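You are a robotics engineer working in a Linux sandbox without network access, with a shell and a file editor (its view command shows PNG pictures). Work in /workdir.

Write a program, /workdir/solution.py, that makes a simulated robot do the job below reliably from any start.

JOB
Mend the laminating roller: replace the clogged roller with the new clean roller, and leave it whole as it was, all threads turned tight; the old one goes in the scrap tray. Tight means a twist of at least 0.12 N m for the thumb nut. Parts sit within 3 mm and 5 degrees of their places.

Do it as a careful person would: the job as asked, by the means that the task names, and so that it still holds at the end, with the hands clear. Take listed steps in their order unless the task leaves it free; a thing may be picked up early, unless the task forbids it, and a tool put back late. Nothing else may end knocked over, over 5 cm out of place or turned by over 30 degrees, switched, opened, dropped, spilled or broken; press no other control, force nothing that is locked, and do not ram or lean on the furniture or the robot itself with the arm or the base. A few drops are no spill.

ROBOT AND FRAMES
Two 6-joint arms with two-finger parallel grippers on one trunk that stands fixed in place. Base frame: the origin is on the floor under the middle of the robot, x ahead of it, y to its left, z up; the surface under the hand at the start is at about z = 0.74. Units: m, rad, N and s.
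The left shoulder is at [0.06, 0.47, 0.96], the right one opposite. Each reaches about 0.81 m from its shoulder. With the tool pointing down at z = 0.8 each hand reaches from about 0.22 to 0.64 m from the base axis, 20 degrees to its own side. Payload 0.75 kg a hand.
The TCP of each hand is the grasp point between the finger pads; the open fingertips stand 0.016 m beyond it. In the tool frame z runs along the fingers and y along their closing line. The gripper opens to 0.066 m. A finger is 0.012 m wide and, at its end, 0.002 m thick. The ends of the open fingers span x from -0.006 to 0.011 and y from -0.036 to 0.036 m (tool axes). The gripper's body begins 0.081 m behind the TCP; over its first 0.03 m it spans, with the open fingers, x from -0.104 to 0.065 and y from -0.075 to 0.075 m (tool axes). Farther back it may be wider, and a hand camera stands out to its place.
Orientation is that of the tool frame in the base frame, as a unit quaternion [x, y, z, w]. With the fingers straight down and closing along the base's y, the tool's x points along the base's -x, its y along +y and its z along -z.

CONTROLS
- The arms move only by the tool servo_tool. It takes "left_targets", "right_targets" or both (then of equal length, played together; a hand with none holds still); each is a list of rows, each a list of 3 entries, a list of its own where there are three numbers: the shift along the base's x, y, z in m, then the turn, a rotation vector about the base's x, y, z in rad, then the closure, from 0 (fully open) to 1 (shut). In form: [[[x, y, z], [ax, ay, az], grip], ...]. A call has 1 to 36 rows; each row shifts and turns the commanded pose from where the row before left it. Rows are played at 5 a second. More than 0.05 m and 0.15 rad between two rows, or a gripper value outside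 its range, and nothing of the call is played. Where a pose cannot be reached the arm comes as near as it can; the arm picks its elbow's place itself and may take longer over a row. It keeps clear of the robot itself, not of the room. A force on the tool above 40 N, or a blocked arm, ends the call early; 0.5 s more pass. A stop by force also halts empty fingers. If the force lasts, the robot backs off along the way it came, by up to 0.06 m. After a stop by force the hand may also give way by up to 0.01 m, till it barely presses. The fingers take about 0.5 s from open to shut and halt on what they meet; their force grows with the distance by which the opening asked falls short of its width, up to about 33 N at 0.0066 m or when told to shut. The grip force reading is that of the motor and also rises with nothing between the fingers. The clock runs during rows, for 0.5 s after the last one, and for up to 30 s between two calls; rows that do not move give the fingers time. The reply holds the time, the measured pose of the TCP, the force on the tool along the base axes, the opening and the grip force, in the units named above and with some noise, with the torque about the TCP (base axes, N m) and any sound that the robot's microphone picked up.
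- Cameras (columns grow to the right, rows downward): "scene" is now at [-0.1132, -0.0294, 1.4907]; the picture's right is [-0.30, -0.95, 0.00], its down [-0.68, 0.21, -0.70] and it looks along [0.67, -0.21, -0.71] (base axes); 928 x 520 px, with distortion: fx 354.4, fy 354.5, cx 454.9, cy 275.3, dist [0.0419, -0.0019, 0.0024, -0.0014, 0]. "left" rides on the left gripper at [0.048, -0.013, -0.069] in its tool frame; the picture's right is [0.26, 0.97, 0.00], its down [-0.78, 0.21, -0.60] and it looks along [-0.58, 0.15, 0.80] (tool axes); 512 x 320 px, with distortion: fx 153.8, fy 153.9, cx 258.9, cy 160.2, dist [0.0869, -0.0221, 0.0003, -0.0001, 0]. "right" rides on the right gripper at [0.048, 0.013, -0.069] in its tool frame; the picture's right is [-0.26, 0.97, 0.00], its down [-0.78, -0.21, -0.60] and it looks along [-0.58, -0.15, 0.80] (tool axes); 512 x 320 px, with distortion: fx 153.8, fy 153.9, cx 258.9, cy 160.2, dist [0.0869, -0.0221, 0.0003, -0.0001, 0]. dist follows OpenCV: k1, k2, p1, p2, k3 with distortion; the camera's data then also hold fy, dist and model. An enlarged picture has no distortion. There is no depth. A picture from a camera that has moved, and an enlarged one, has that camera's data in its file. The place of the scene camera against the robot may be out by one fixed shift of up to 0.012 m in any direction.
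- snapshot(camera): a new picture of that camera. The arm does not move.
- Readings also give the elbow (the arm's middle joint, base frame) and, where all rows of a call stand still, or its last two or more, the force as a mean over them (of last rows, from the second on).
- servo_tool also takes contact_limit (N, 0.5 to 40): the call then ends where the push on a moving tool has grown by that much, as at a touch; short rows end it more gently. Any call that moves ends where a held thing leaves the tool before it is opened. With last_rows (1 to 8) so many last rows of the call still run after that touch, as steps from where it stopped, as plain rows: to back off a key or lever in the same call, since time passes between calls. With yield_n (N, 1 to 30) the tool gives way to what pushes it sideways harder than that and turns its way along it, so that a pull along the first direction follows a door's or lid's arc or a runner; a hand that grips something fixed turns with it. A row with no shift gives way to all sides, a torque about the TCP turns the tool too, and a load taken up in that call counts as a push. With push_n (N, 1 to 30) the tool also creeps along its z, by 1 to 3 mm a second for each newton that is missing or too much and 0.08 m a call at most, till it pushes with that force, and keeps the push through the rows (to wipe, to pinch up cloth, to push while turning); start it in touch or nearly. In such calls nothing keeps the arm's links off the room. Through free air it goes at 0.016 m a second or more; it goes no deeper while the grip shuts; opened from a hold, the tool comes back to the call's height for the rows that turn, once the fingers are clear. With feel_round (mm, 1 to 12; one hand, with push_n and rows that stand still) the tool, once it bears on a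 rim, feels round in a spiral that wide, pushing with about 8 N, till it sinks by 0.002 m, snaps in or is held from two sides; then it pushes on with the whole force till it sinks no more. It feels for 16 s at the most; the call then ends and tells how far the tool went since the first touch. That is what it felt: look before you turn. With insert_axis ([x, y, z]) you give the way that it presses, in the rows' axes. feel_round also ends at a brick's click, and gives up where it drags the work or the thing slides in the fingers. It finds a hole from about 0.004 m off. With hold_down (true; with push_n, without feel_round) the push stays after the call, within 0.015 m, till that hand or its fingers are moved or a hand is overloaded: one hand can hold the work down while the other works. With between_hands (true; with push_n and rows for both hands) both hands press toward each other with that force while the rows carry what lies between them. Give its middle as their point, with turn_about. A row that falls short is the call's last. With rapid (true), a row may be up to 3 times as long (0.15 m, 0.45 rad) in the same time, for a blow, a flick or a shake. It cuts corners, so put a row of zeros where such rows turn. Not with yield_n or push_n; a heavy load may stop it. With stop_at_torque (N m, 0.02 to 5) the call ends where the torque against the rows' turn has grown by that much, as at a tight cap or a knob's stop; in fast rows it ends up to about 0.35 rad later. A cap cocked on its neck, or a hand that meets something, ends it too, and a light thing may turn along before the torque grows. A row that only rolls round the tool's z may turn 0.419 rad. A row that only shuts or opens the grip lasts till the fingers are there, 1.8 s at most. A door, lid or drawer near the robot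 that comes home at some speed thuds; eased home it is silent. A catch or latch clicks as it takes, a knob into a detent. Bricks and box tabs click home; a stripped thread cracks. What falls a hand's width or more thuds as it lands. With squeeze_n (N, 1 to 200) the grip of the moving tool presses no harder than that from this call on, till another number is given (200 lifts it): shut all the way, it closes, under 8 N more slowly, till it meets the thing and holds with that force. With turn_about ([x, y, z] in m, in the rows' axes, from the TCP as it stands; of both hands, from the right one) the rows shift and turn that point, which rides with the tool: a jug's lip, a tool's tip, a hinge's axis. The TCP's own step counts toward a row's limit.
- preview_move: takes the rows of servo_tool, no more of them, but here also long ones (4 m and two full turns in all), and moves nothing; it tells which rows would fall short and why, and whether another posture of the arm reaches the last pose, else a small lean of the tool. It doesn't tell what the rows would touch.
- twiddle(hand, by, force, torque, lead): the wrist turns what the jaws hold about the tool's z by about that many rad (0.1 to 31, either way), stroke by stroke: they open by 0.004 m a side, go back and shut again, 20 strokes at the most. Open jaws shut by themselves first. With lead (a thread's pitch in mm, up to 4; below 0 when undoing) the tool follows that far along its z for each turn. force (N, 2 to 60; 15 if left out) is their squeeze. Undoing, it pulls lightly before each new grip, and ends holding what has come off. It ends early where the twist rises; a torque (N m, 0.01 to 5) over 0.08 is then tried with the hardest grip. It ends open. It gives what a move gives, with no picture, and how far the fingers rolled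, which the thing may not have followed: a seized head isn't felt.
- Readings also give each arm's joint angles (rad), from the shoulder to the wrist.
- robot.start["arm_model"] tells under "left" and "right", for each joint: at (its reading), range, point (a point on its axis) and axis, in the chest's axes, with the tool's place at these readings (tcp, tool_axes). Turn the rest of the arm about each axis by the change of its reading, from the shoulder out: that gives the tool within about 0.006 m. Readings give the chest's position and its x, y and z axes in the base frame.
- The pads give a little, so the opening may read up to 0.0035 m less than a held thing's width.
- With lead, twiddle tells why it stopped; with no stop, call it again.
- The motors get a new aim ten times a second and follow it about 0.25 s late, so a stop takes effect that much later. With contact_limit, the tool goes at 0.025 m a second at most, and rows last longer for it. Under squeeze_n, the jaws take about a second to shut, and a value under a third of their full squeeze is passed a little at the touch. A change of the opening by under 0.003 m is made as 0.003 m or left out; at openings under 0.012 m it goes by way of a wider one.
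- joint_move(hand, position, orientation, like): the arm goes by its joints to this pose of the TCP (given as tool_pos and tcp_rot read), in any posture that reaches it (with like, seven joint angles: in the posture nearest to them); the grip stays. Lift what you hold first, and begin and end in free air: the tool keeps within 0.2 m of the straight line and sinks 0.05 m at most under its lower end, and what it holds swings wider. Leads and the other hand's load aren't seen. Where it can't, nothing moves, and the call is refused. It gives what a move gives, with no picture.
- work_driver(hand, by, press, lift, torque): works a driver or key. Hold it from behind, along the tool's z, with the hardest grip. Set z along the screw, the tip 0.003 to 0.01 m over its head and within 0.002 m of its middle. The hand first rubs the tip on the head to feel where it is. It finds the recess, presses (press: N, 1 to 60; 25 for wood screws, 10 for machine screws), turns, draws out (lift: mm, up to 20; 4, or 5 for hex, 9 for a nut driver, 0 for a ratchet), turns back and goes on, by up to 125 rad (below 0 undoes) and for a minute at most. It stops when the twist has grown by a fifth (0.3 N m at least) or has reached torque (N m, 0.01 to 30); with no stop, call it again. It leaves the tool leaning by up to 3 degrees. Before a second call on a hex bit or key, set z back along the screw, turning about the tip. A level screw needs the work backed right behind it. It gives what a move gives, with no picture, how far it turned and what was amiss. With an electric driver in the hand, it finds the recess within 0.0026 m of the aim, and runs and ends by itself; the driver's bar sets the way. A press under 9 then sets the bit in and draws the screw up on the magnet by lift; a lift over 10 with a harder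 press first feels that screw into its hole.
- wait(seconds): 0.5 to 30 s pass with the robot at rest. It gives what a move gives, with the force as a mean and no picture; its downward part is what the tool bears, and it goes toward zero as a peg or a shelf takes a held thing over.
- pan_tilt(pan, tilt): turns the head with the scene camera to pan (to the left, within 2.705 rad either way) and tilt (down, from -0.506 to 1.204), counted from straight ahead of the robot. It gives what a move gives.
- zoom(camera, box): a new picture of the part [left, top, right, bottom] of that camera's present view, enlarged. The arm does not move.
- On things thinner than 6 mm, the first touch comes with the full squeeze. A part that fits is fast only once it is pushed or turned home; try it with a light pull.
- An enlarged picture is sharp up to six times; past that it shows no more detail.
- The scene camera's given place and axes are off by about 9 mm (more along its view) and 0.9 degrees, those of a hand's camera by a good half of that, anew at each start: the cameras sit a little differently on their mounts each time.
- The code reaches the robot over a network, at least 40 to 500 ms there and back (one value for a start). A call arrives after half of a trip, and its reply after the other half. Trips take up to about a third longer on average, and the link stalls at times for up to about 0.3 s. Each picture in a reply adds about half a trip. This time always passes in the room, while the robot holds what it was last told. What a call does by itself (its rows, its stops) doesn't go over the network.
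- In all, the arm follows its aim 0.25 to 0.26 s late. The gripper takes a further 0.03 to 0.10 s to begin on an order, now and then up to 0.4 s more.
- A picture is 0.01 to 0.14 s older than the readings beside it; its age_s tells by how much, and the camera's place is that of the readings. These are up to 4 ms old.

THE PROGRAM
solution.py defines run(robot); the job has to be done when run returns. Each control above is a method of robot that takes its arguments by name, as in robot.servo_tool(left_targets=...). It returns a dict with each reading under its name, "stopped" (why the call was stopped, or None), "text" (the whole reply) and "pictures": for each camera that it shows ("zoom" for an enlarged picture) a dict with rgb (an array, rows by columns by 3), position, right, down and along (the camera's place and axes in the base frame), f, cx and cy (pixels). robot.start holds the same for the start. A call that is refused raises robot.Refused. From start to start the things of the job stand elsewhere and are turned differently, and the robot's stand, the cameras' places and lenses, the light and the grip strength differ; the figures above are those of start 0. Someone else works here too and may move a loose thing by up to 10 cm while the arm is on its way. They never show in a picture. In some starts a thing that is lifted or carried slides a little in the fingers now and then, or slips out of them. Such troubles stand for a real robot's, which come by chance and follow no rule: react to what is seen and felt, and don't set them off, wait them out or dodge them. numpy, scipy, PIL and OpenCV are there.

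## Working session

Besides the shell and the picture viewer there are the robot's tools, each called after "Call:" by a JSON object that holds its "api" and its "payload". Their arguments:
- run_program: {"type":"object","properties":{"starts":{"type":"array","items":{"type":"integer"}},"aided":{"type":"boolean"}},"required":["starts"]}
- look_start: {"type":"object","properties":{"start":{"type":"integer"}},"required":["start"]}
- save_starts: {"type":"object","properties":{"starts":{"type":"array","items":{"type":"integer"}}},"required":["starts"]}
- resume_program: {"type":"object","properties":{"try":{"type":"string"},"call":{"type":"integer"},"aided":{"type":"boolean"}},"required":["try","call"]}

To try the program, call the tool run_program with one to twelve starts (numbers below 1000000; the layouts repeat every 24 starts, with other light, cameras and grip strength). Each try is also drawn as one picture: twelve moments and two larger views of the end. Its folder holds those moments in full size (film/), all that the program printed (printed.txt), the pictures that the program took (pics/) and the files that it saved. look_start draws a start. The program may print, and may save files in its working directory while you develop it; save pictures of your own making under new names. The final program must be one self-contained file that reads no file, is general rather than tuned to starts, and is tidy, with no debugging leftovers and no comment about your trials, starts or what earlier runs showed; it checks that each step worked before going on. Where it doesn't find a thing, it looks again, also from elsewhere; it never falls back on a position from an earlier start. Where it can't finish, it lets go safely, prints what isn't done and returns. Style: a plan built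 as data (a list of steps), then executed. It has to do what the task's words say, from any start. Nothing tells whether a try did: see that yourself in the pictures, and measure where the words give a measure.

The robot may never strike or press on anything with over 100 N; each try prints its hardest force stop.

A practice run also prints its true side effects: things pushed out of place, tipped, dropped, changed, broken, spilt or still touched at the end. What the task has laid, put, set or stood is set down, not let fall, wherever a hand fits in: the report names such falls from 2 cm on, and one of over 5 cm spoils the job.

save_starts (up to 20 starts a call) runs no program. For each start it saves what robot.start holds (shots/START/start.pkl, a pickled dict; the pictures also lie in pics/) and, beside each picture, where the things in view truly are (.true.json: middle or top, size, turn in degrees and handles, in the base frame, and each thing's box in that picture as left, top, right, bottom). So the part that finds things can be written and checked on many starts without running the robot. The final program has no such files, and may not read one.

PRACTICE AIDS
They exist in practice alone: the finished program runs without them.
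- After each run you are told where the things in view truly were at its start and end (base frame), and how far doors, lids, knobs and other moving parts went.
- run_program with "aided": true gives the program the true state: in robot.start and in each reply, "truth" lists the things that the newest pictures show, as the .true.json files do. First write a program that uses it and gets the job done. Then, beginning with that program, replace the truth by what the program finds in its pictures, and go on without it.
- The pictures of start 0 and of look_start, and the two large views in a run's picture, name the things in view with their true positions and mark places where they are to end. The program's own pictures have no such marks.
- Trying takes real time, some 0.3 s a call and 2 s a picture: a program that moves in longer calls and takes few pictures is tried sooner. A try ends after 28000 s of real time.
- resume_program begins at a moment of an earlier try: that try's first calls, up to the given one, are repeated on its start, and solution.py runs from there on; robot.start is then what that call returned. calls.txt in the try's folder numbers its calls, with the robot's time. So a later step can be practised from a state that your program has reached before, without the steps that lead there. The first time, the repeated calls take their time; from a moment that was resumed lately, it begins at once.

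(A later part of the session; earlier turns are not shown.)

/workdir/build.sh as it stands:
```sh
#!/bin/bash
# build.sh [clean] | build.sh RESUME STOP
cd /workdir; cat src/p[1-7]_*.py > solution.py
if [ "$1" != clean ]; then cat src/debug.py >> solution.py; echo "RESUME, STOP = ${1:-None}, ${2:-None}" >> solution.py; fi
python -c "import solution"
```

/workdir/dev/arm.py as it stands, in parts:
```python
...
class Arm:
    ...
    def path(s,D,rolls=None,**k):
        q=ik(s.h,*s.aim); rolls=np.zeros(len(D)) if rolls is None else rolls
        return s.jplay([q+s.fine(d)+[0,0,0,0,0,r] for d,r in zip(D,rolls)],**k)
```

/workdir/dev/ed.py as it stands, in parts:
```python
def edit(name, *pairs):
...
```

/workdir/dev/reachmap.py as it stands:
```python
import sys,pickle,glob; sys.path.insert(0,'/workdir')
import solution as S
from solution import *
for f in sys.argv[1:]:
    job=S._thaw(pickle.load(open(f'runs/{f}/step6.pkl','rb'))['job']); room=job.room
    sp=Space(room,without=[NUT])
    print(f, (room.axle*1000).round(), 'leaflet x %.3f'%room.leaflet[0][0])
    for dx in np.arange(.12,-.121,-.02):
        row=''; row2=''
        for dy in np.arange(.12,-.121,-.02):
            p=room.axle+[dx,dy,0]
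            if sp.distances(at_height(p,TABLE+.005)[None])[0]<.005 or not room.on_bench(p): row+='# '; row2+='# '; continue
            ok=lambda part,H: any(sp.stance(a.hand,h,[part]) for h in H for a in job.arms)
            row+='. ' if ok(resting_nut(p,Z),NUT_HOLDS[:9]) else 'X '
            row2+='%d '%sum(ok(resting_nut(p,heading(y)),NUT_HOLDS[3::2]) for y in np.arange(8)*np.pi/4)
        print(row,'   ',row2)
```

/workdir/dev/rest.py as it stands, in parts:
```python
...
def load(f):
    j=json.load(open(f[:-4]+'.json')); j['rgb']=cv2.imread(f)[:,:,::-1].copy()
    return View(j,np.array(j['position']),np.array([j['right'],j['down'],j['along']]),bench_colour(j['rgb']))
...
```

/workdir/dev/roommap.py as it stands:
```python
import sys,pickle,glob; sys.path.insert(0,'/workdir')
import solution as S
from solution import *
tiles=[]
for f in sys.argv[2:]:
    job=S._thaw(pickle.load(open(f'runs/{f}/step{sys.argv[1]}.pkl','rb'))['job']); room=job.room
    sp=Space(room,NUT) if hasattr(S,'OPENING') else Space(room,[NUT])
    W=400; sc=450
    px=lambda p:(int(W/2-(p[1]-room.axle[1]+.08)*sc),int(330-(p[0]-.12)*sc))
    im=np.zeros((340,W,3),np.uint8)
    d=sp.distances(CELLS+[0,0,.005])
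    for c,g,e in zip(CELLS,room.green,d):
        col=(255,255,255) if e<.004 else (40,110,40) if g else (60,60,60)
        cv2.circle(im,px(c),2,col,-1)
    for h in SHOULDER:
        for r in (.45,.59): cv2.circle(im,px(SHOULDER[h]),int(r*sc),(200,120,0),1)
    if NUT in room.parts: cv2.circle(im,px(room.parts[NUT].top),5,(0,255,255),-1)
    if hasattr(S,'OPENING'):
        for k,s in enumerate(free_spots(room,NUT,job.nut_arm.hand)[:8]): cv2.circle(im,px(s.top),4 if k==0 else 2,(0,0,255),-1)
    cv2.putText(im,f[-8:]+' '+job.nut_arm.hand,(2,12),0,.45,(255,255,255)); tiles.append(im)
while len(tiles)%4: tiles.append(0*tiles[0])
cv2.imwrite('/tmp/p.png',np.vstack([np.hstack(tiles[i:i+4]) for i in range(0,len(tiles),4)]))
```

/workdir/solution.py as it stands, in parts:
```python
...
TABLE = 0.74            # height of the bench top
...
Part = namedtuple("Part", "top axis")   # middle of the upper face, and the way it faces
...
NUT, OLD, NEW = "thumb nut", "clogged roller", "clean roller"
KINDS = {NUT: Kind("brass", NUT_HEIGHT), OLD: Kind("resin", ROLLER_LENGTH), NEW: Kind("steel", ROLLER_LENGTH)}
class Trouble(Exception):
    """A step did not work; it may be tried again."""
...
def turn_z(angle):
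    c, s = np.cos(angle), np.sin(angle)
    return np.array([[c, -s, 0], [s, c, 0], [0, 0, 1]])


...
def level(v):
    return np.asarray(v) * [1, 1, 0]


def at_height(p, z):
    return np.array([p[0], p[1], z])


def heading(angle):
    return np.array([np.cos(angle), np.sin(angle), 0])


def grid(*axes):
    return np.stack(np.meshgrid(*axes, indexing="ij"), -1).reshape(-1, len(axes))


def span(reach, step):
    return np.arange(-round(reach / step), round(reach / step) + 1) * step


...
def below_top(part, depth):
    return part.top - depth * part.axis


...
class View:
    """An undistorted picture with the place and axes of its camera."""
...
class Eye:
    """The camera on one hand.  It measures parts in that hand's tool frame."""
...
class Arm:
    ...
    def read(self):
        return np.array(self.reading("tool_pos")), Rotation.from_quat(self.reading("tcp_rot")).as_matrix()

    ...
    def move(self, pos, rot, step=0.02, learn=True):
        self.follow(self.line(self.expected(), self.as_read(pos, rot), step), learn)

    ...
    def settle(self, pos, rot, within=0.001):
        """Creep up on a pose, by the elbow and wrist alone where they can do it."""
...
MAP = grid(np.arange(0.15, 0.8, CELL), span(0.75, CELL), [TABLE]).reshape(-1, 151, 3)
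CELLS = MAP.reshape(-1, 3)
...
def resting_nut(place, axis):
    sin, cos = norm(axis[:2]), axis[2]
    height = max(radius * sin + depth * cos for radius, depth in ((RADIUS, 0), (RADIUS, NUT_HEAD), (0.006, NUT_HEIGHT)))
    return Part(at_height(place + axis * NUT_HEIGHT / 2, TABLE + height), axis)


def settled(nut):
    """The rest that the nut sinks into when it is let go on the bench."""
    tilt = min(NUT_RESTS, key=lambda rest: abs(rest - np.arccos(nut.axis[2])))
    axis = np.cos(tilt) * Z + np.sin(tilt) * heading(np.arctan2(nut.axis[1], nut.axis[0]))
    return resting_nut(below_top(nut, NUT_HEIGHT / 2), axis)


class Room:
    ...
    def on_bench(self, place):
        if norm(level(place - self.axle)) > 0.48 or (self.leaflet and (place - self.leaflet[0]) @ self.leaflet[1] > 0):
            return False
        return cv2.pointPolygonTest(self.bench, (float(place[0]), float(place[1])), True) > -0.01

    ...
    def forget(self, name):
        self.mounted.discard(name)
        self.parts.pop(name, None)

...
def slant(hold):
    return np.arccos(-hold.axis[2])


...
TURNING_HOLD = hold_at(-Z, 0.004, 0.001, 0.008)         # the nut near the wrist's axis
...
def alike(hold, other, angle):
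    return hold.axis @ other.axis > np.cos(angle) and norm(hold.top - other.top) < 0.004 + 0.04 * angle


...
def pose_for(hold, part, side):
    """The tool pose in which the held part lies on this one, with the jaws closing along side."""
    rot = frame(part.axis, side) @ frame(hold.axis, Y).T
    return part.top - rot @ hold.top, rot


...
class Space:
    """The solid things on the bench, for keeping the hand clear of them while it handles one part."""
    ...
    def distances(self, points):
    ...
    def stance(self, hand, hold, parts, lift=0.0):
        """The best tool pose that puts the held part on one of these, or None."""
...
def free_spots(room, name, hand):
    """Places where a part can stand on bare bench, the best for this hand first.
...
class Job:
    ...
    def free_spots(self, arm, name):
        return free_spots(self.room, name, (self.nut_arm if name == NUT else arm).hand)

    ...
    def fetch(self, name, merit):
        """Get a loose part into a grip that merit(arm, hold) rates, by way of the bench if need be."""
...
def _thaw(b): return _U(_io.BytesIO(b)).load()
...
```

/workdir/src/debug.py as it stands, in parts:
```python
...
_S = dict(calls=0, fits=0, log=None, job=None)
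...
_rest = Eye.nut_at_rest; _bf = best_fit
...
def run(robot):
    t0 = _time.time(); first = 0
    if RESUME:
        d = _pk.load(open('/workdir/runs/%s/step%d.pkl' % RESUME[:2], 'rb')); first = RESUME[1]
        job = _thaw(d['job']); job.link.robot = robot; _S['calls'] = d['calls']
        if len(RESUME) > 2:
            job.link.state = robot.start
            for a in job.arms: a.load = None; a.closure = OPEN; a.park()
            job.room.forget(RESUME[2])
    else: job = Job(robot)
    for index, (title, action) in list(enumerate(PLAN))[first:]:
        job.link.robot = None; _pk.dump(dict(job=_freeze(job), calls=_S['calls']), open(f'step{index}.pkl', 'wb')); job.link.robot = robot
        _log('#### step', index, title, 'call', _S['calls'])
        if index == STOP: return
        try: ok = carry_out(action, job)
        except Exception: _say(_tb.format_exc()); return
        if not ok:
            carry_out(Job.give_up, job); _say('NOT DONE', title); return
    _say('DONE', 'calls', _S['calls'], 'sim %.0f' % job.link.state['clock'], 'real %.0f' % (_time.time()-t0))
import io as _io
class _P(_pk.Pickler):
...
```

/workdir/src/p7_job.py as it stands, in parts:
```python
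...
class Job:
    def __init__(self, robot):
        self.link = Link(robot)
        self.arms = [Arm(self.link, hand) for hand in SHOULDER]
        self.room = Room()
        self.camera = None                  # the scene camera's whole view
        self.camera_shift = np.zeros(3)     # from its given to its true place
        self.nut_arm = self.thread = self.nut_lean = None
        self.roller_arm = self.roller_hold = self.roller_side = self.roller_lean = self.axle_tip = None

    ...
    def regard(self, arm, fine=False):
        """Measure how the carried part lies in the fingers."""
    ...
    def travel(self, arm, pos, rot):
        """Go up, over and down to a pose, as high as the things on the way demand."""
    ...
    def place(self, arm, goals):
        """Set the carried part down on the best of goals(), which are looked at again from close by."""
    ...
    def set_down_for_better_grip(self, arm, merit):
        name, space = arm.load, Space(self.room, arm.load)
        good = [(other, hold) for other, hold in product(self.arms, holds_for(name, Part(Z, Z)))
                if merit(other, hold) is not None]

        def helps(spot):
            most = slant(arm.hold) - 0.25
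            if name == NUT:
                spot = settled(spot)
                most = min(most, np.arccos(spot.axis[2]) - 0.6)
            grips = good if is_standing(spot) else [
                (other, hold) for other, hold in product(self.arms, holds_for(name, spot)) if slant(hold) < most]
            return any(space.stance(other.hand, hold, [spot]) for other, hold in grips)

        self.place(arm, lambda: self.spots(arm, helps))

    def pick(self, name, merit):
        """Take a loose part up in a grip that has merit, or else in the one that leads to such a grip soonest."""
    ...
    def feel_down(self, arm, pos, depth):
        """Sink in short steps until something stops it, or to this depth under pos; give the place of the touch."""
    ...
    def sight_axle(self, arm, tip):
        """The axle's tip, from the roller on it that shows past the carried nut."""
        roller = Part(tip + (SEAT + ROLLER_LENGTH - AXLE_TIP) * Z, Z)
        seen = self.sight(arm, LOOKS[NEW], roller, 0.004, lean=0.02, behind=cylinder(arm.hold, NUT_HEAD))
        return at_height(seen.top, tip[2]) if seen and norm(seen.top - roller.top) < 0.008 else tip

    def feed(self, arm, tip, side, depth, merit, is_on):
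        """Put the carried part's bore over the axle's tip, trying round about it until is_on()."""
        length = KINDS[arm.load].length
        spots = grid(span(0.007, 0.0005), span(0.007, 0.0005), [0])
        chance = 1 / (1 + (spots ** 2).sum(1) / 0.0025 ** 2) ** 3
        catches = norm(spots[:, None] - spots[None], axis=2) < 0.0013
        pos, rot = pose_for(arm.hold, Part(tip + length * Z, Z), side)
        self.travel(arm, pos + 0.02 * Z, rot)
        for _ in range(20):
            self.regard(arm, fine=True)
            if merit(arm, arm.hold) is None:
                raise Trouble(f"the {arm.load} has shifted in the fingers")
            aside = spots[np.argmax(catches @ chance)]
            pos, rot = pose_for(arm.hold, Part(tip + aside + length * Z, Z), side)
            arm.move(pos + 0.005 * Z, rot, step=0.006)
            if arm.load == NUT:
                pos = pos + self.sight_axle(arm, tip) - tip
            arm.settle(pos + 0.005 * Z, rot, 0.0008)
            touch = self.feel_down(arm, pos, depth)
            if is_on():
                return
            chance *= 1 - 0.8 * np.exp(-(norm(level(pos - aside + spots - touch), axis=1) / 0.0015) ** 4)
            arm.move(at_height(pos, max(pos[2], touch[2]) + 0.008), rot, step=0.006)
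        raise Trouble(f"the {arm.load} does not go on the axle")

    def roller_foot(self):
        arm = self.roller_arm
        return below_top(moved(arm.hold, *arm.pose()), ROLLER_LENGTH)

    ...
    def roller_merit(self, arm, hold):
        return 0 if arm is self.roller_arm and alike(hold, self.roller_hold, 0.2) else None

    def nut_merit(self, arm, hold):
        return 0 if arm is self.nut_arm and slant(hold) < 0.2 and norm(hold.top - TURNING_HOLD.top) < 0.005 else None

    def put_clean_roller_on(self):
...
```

```bash
cd /workdir; python - <<'EOF'
exec(open('dev/ed.py').read())
edit('p7_job.py',
('alike(hold, self.roller_hold, 0.2)','alike(hold, self.roller_hold, 0.14)'),
('''        return 0 if arm is self.nut_arm and slant(hold) < 0.2 and norm(hold.top - TURNING_HOLD.top) < 0.005 else None
''','''        """The nut has to sit square and deep in the fingers; each new grip makes the hand a little less choosy."""
        deep = norm(hold.top - TURNING_HOLD.top) < min(0.005 + 0.0002 * self.regrips, 0.008)
        return 0 if arm is self.nut_arm and slant(hold) < 0.2 and deep else None
'''),
('''        self.nut_arm = self.thread''','''        self.regrips = 0
        self.nut_arm = self.thread'''),
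('''        self.place(arm, lambda: self.spots(arm, helps))
''','''        self.place(arm, lambda: self.spots(arm, helps))
        self.regrips += 1
'''),
(('    def feed(self','    def roller_foot'),'''    def hover(self, arm, tip, aside, side):
        """Hold the carried part just over a place by the axle's tip; give the place where the tool would touch."""
        pos, rot = pose_for(arm.hold, Part(tip + aside + KINDS[arm.load].length * Z, Z), side)
        arm.move(pos + 0.005 * Z, rot, step=0.006)
        for _ in range(3):
            arm.settle(pos + 0.005 * Z, rot, 0.0008)
            error = self.sight_axle(arm, tip) - tip if arm.load == NUT else np.zeros(3)
            pos, tip = pos + error, tip + error
            if norm(error) < 0.0008:
                break
        return pos, rot

    def feed(self, arm, tip, side, depth, merit, is_on):
        """Put the carried part's bore over the axle's tip, trying round about it until is_on()."""
        spots = grid(span(0.007, 0.0005), span(0.007, 0.0005), [0])
        chance = 1 / (1 + (spots ** 2).sum(1) / 0.0025 ** 2) ** 3
        catches = norm(spots[:, None] - spots[None], axis=2) < 0.0013
        pos, rot = pose_for(arm.hold, Part(tip + KINDS[arm.load].length * Z, Z), side)
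        self.travel(arm, pos + 0.02 * Z, rot)
        for _ in range(20):
            self.regard(arm, fine=True)
            if merit(arm, arm.hold) is None:
                raise Trouble(f"the {arm.load} has shifted in the fingers")
            aside = spots[np.argmax(catches @ chance)]
            pos, rot = self.hover(arm, tip, aside, side)
            touch = self.feel_down(arm, pos, depth)
            if is_on():
                return
            chance *= 1 - 0.8 * np.exp(-(norm(level(pos - aside + spots - touch), axis=1) / 0.0015) ** 4)
            arm.move(at_height(pos, max(pos[2], touch[2]) + 0.008), rot, step=0.006)
        raise Trouble(f"the {arm.load} does not go on the axle")

'''))
edit('debug.py',("job.link.robot = robot; _S['calls']","job.link.robot = robot; _upgrade(job); _S['calls']"),
("import io as _io","""def _upgrade(job):
    job.regrips = getattr(job, 'regrips', 0)
    if len(job.room.green) != len(CELLS):
        g = np.zeros(MAP.shape[:2], bool); g[:, 20:131] = job.room.green.reshape(-1, 111); job.room.green = g.ravel()
import io as _io"""))
EOF
./build.sh None None; sed -i "s/room=job.room/S._upgrade(job); room=job.room/" dev/roommap.py dev/reachmap.py; sed -i 's/without=\[NUT\]/NUT/' dev/reachmap.py; python dev/roommap.py 3 $(ls runs | grep ^036)
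cat > dev/restcheck.py <<'EOF'
import sys,pickle,glob; sys.path.insert(0,'/workdir')
import solution as S
from solution import *
S._log=lambda *a:None
for f in sorted(sum((glob.glob(f'runs/{a}/fit*.pkl') for a in sys.argv[1:]),[])):
    d=pickle.load(open(f,'rb'))
    if 'middle' not in d: continue
    e=Eye(None,d['hand']); e.place,e.axes,e.bench=d['place'],d['axes'],d['bench']
    e.width=lambda: d['width']; e.view=lambda *a,**k: View(d['pics'][0],d['place'],d['axes'],d['bench'])
    S._S['merits']=[]
    r=S._rest(e,d['middle'],d['up'],d['doubt'])
    t=lambda a:'%.0f'%(57.3*np.arccos(np.clip(a@d['up'],-1,1)))
    print(f[9:],S._S['merits'],'old',d['r'] and t(d['r'][1]),'new',r and t(r.axis),flush=True)
EOF
time python dev/restcheck.py 036_start99 036_start105 036_start106 036_start101
```

```text
start101/fit034.pkl ['1.18', '1.10', '0.74', '0.89'] old 0 new 0
start101/fit038.pkl ['0.72', '0.72', '0.72', '0.72'] old None new None
start101/fit039.pkl ['1.17', '1.08', '0.78', '1.24'] old 180 new 180
start101/fit040.pkl ['1.19', '1.11', '0.88', '1.23'] old 180 new 180
start101/fit043.pkl ['0.72', '0.90', '1.08', '0.72'] old 90 new 90
start101/fit046.pkl ['0.86', '1.11', '1.01', '0.83'] old 45 new 45
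start101/fit047.pkl ['0.92', '1.08', '1.16', '0.89'] old 90 new 90
start101/fit048.pkl ['0.86', '1.03', '1.17', '0.81'] old 90 new 90
start101/fit053.pkl ['1.19', '1.15', '0.76', '0.92'] old 0 new 0
start101/fit056.pkl ['1.19', '1.13', '0.73', '0.90'] old 0 new 0
start101/fit065.pkl ['1.24', '1.07', '0.76', '1.22'] old 180 new 180
start101/fit066.pkl ['1.20', '1.14', '0.88', '1.18'] old 180 new 180
start101/fit069.pkl ['1.23', '1.11', '0.86', '1.25'] old 180 new 180
start105/fit040.pkl ['1.22', '1.05', '0.86', '0.97'] old 0 new 0
start105/fit043.pkl ['0.72', '0.72', '1.00', '0.72'] old 90 new 90
start105/fit044.pkl ['0.90', '0.80', '1.17', '0.82'] old 90 new 90
start105/fit050.pkl ['0.72', '0.83', '0.99', '0.73'] old 90 new 90
start105/fit053.pkl ['1.26', '1.05', '0.93', '1.28'] old 180 new 180
start105/fit054.pkl ['1.29', '1.05', '0.79', '1.30'] old 180 new 180
start105/fit057.pkl ['1.28', '1.13', '0.87', '1.20'] old 180 new 180
start105/fit060.pkl ['1.25', '1.13', '0.91', '1.24'] old 180 new 180
start105/fit063.pkl ['1.24', '1.13', '0.85', '1.22'] old 180 new 180
start105/fit066.pkl ['1.15', '1.04', '0.94', '1.18'] old 180 new 180
start105/fit069.pkl ['1.24', '1.02', '0.90', '1.26'] old 180 new 180
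start105/fit070.pkl ['1.25', '1.11', '0.85', '1.24'] old 180 new 180
start105/fit073.pkl ['1.12', '1.08', '0.90', '1.16'] old 180 new 180
start105/fit076.pkl ['0.76', '1.12', '0.98', '0.86'] old 45 new 90
start105/fit077.pkl ['0.88', '0.97', '1.04', '0.83'] old 90 new 90
start105/fit078.pkl ['0.75', '1.07', '1.00', '0.82'] old 45 new 90
start105/fit079.pkl ['1.08', '0.86', '1.08', '0.99'] old 180 new 180
start105/fit080.pkl ['0.83', '0.95', '0.96', '0.78'] old 90 new 90
start106/fit034.pkl ['1.20', '1.23', '0.78', '0.92'] old 0 new 0
start106/fit037.pkl ['0.72', '0.74', '0.98', '0.72'] old 90 new 90
start99/fit034.pkl ['1.15', '1.02', '0.73', '0.91'] old 0 new 0
start99/fit039.pkl ['1.15', '0.86', '1.01', '1.08'] old 180 new 180
start99/fit040.pkl ['1.22', '0.89', '0.94', '1.10'] old 0 new 180
start99/fit041.pkl ['1.17', '0.91', '1.01', '1.07'] old 180 new 180
start99/fit042.pkl ['1.20', '0.93', '0.98', '1.09'] old 0 new 180
start99/fit043.pkl ['1.19', '0.83', '1.00', '1.05'] old 0 new 180
start99/fit046.pkl ['1.19', '1.02', '0.89', '1.26'] old 180 new 180
start99/fit047.pkl ['1.12', '1.01', '0.82', '1.23'] old 180 new 180
start99/fit050.pkl ['0.73', '0.89', '1.10', '0.72'] old 90 new 90
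start99/fit056.pkl ['0.72', '0.92', '1.06', '0.75'] old 90 new 90
start99/fit064.pkl ['0.72', '0.96', '1.06', '0.76'] old 90 new 90
start99/fit070.pkl ['0.74', '0.99', '1.11', '0.74'] old 90 new 90
start99/fit077.pkl ['0.79', '1.00', '1.09', '0.76'] old 90 new 90
start99/fit080.pkl ['0.72', '0.85', '1.08', '0.72'] old 90 new 90
start99/fit081.pkl ['0.74', '1.00', '1.08', '0.72'] old 90 new 90
start99/fit088.pkl ['0.75', '0.98', '1.05', '0.81'] old 90 new 90
start99/fit095.pkl ['0.73', '0.95', '1.01', '0.77'] old 90 new 90
start99/fit103.pkl ['0.93', '0.86', '1.12', '0.86'] old 90 new 90
start99/fit108.pkl ['0.72', '0.91', '1.13', '0.77'] old 90 new 90
start99/fit111.pkl ['1.16', '1.01', '0.75', '0.90'] old 0 new 0
real	2m15.893s
user	2m18.130s
sys	0m2.147s
```

View /tmp/p.png

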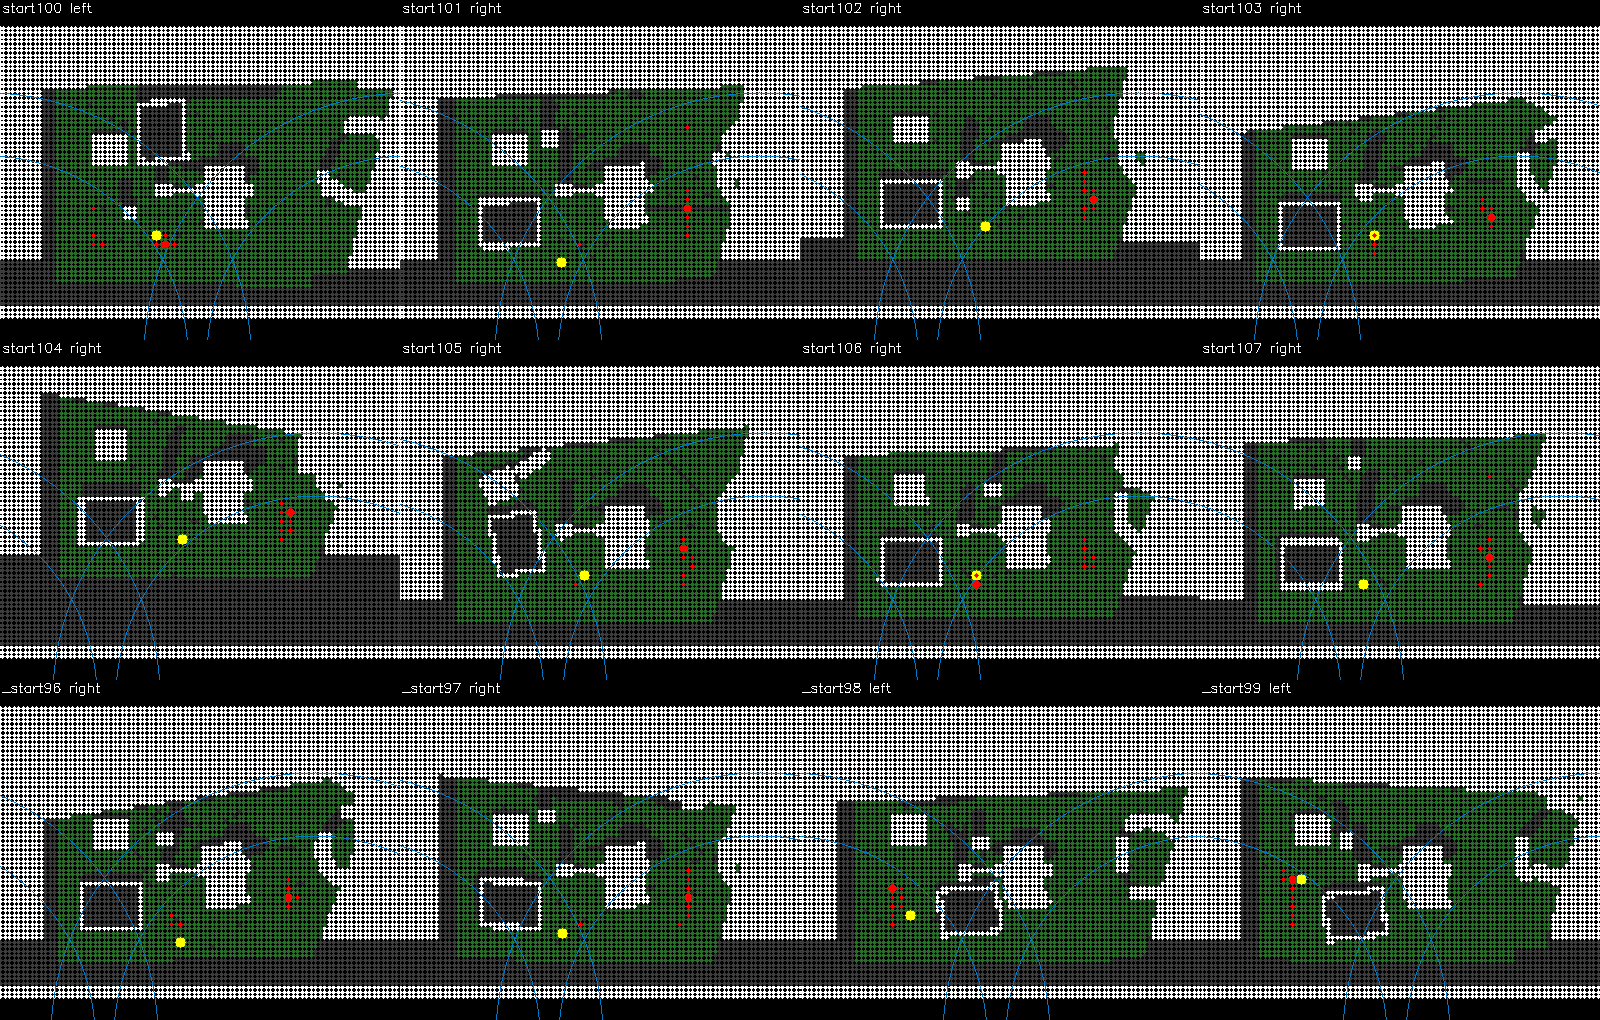

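```bash
cd /workdir; cat > dev/chain.py <<'EOF'
import sys,pickle,glob,time; sys.path.insert(0,'/workdir')
import solution as S
from solution import *
S._log=lambda *a:None
rng=np.random.default_rng(int(sys.argv[1])); N=int(sys.argv[2]); R=float(sys.argv[3])
story=[]
def grip(self,arm,name,hold,stance):
    arm.load,arm.hold=name,hold; self.room.forget(name); story.append('%s%.1f'%(arm.hand[0],slant(hold))); return None
def place(self,arm,goals):
    st=Space(self.room,arm.load).stance(arm.hand,arm.hold,goals())
    if st is None: raise Trouble('no place')
    p=settled(st.part); self.room.parts[NUT]=resting_nut(below_top(p,.007)+rng.normal(0,.003,3),turn_z(rng.normal(0,.08))@p.axis); arm.load=None
    story.append('>%.0f'%(57.3*np.arccos(p.axis[2])))
Job.grip=grip; Job.place=place; Job.find=lambda s,n:None
tot=bad=0
for f in sys.argv[4:]:
    out=[]
    for k in range(N):
        job=S._thaw(pickle.load(open(f'runs/{f}/step6.pkl','rb'))['job']); S._upgrade(job); room=job.room
        spot=free_spots(room,NUT,job.nut_arm.hand)[0].top; sp=Space(room,NUT)
        while True:
            d=R*np.sqrt(rng.random())*heading(rng.random()*6.28); p=at_height(spot+d,TABLE+.005)
            if sp.distances(p[None])[0]>.012 and room.on_bench(p): break
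        tilt=[0,np.pi/2,np.pi,np.pi/2,np.pi/4][k%5]
        room.parts[NUT]=resting_nut(p,np.cos(tilt)*Z+np.sin(tilt)*heading(rng.random()*6.28))
        story.clear(); t0=time.time(); tot+=1
        try: job.fetch(NUT,job.nut_merit); e=''
        except Trouble as t: e=' FAIL %s at %s'%(str(t)[:12],((p-room.axle)[:2]*1000).round()); bad+=1
        out.append('[%.0f %s%s %.0fs]'%(tilt*57.3,''.join(story),e,time.time()-t0))
    print(f[-3:],' '.join(out),flush=True)
print(bad,tot)
EOF
(python dev/chain.py 1 5 .09 036_start100 036_start101 036_start103 036_start104 036_start105 > /tmp/a.txt & python dev/chain.py 2 5 .09 036_start106 036_start107 036_start96 036_start98 036_start99 > /tmp/b.txt; wait); cat /tmp/a.txt /tmp/b.txt
```

```text
100 [0 l0.6>0l0.0 7s] [90 l0.9>0l0.0 6s] [180 l2.4>90l1.6>45l0.7>0l0.0 8s] [90 l0.7>0l0.0 5s] [45 l0.6>0l0.0 7s]
101 [0 r0.0 3s] [90 r0.9>0r0.0 4s] [180 r2.6>90r0.9>0r0.0 7s] [90 r1.6>45r0.7>0r0.0 9s] [45 r0.3>0r0.0 5s]
103 [0 r0.0 2s] [90 r1.2>45r0.0 9s] [180 r2.4>90r0.9>0r0.0 8s] [90  FAIL no hand can  at [-97.  20.] 0s] [45 r0.7>0r0.0 4s]
104 [0 r0.0 2s] [90 r0.9>0r0.0 4s] [180 r2.3>90r0.9>0r0.0 6s] [90 r1.2>45r0.0 6s] [45 r0.7>0r0.0 5s]
105 [0 r0.0 3s] [90 r0.7>0r0.0 4s] [180 r2.4>90r0.9>0r0.0 7s] [90 r0.9>0r0.0 5s] [45 r0.7>0r0.0 6s]
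1 25
106 [0 r0.0 3s] [90 r1.6>45r0.6>0r0.0 7s] [180 r2.4>90r0.9>0r0.0 6s] [90 r1.9>90r0.9>0r0.0 5s] [45 r0.0 3s]
107 [0 r0.0 3s] [90 r1.6>45r0.0 6s] [180 r2.4>90r0.9>0r0.0 7s] [90 r0.9>0r0.0 4s] [45 r0.7>0r0.0 6s]
t96 [0 r0.0 2s] [90 r1.6>90r0.9>0r0.0 8s] [180 r2.6>90r0.9>0r0.0 7s] [90 r0.9>0r0.0 4s] [45 r0.7>0r0.0 6s]
t98 [0 l0.0 3s] [90 l1.6>45l0.0 3s] [180 l2.4>90l1.2>45l0.0 7s] [90 l1.2>45l0.0 6s] [45 l0.3>0l0.0 5s]
t99 [0 l0.0 2s] [90 l2.3>90l0.9>0l0.0 4s] [180 l2.4>90l1.6>45l0.0 6s] [90 l1.6>45r0.6>0l0.0 8s] [45 l0.0 1s]
0 25
```

```bash
cd /workdir; ./build.sh None None
```

```text
(no output)
```

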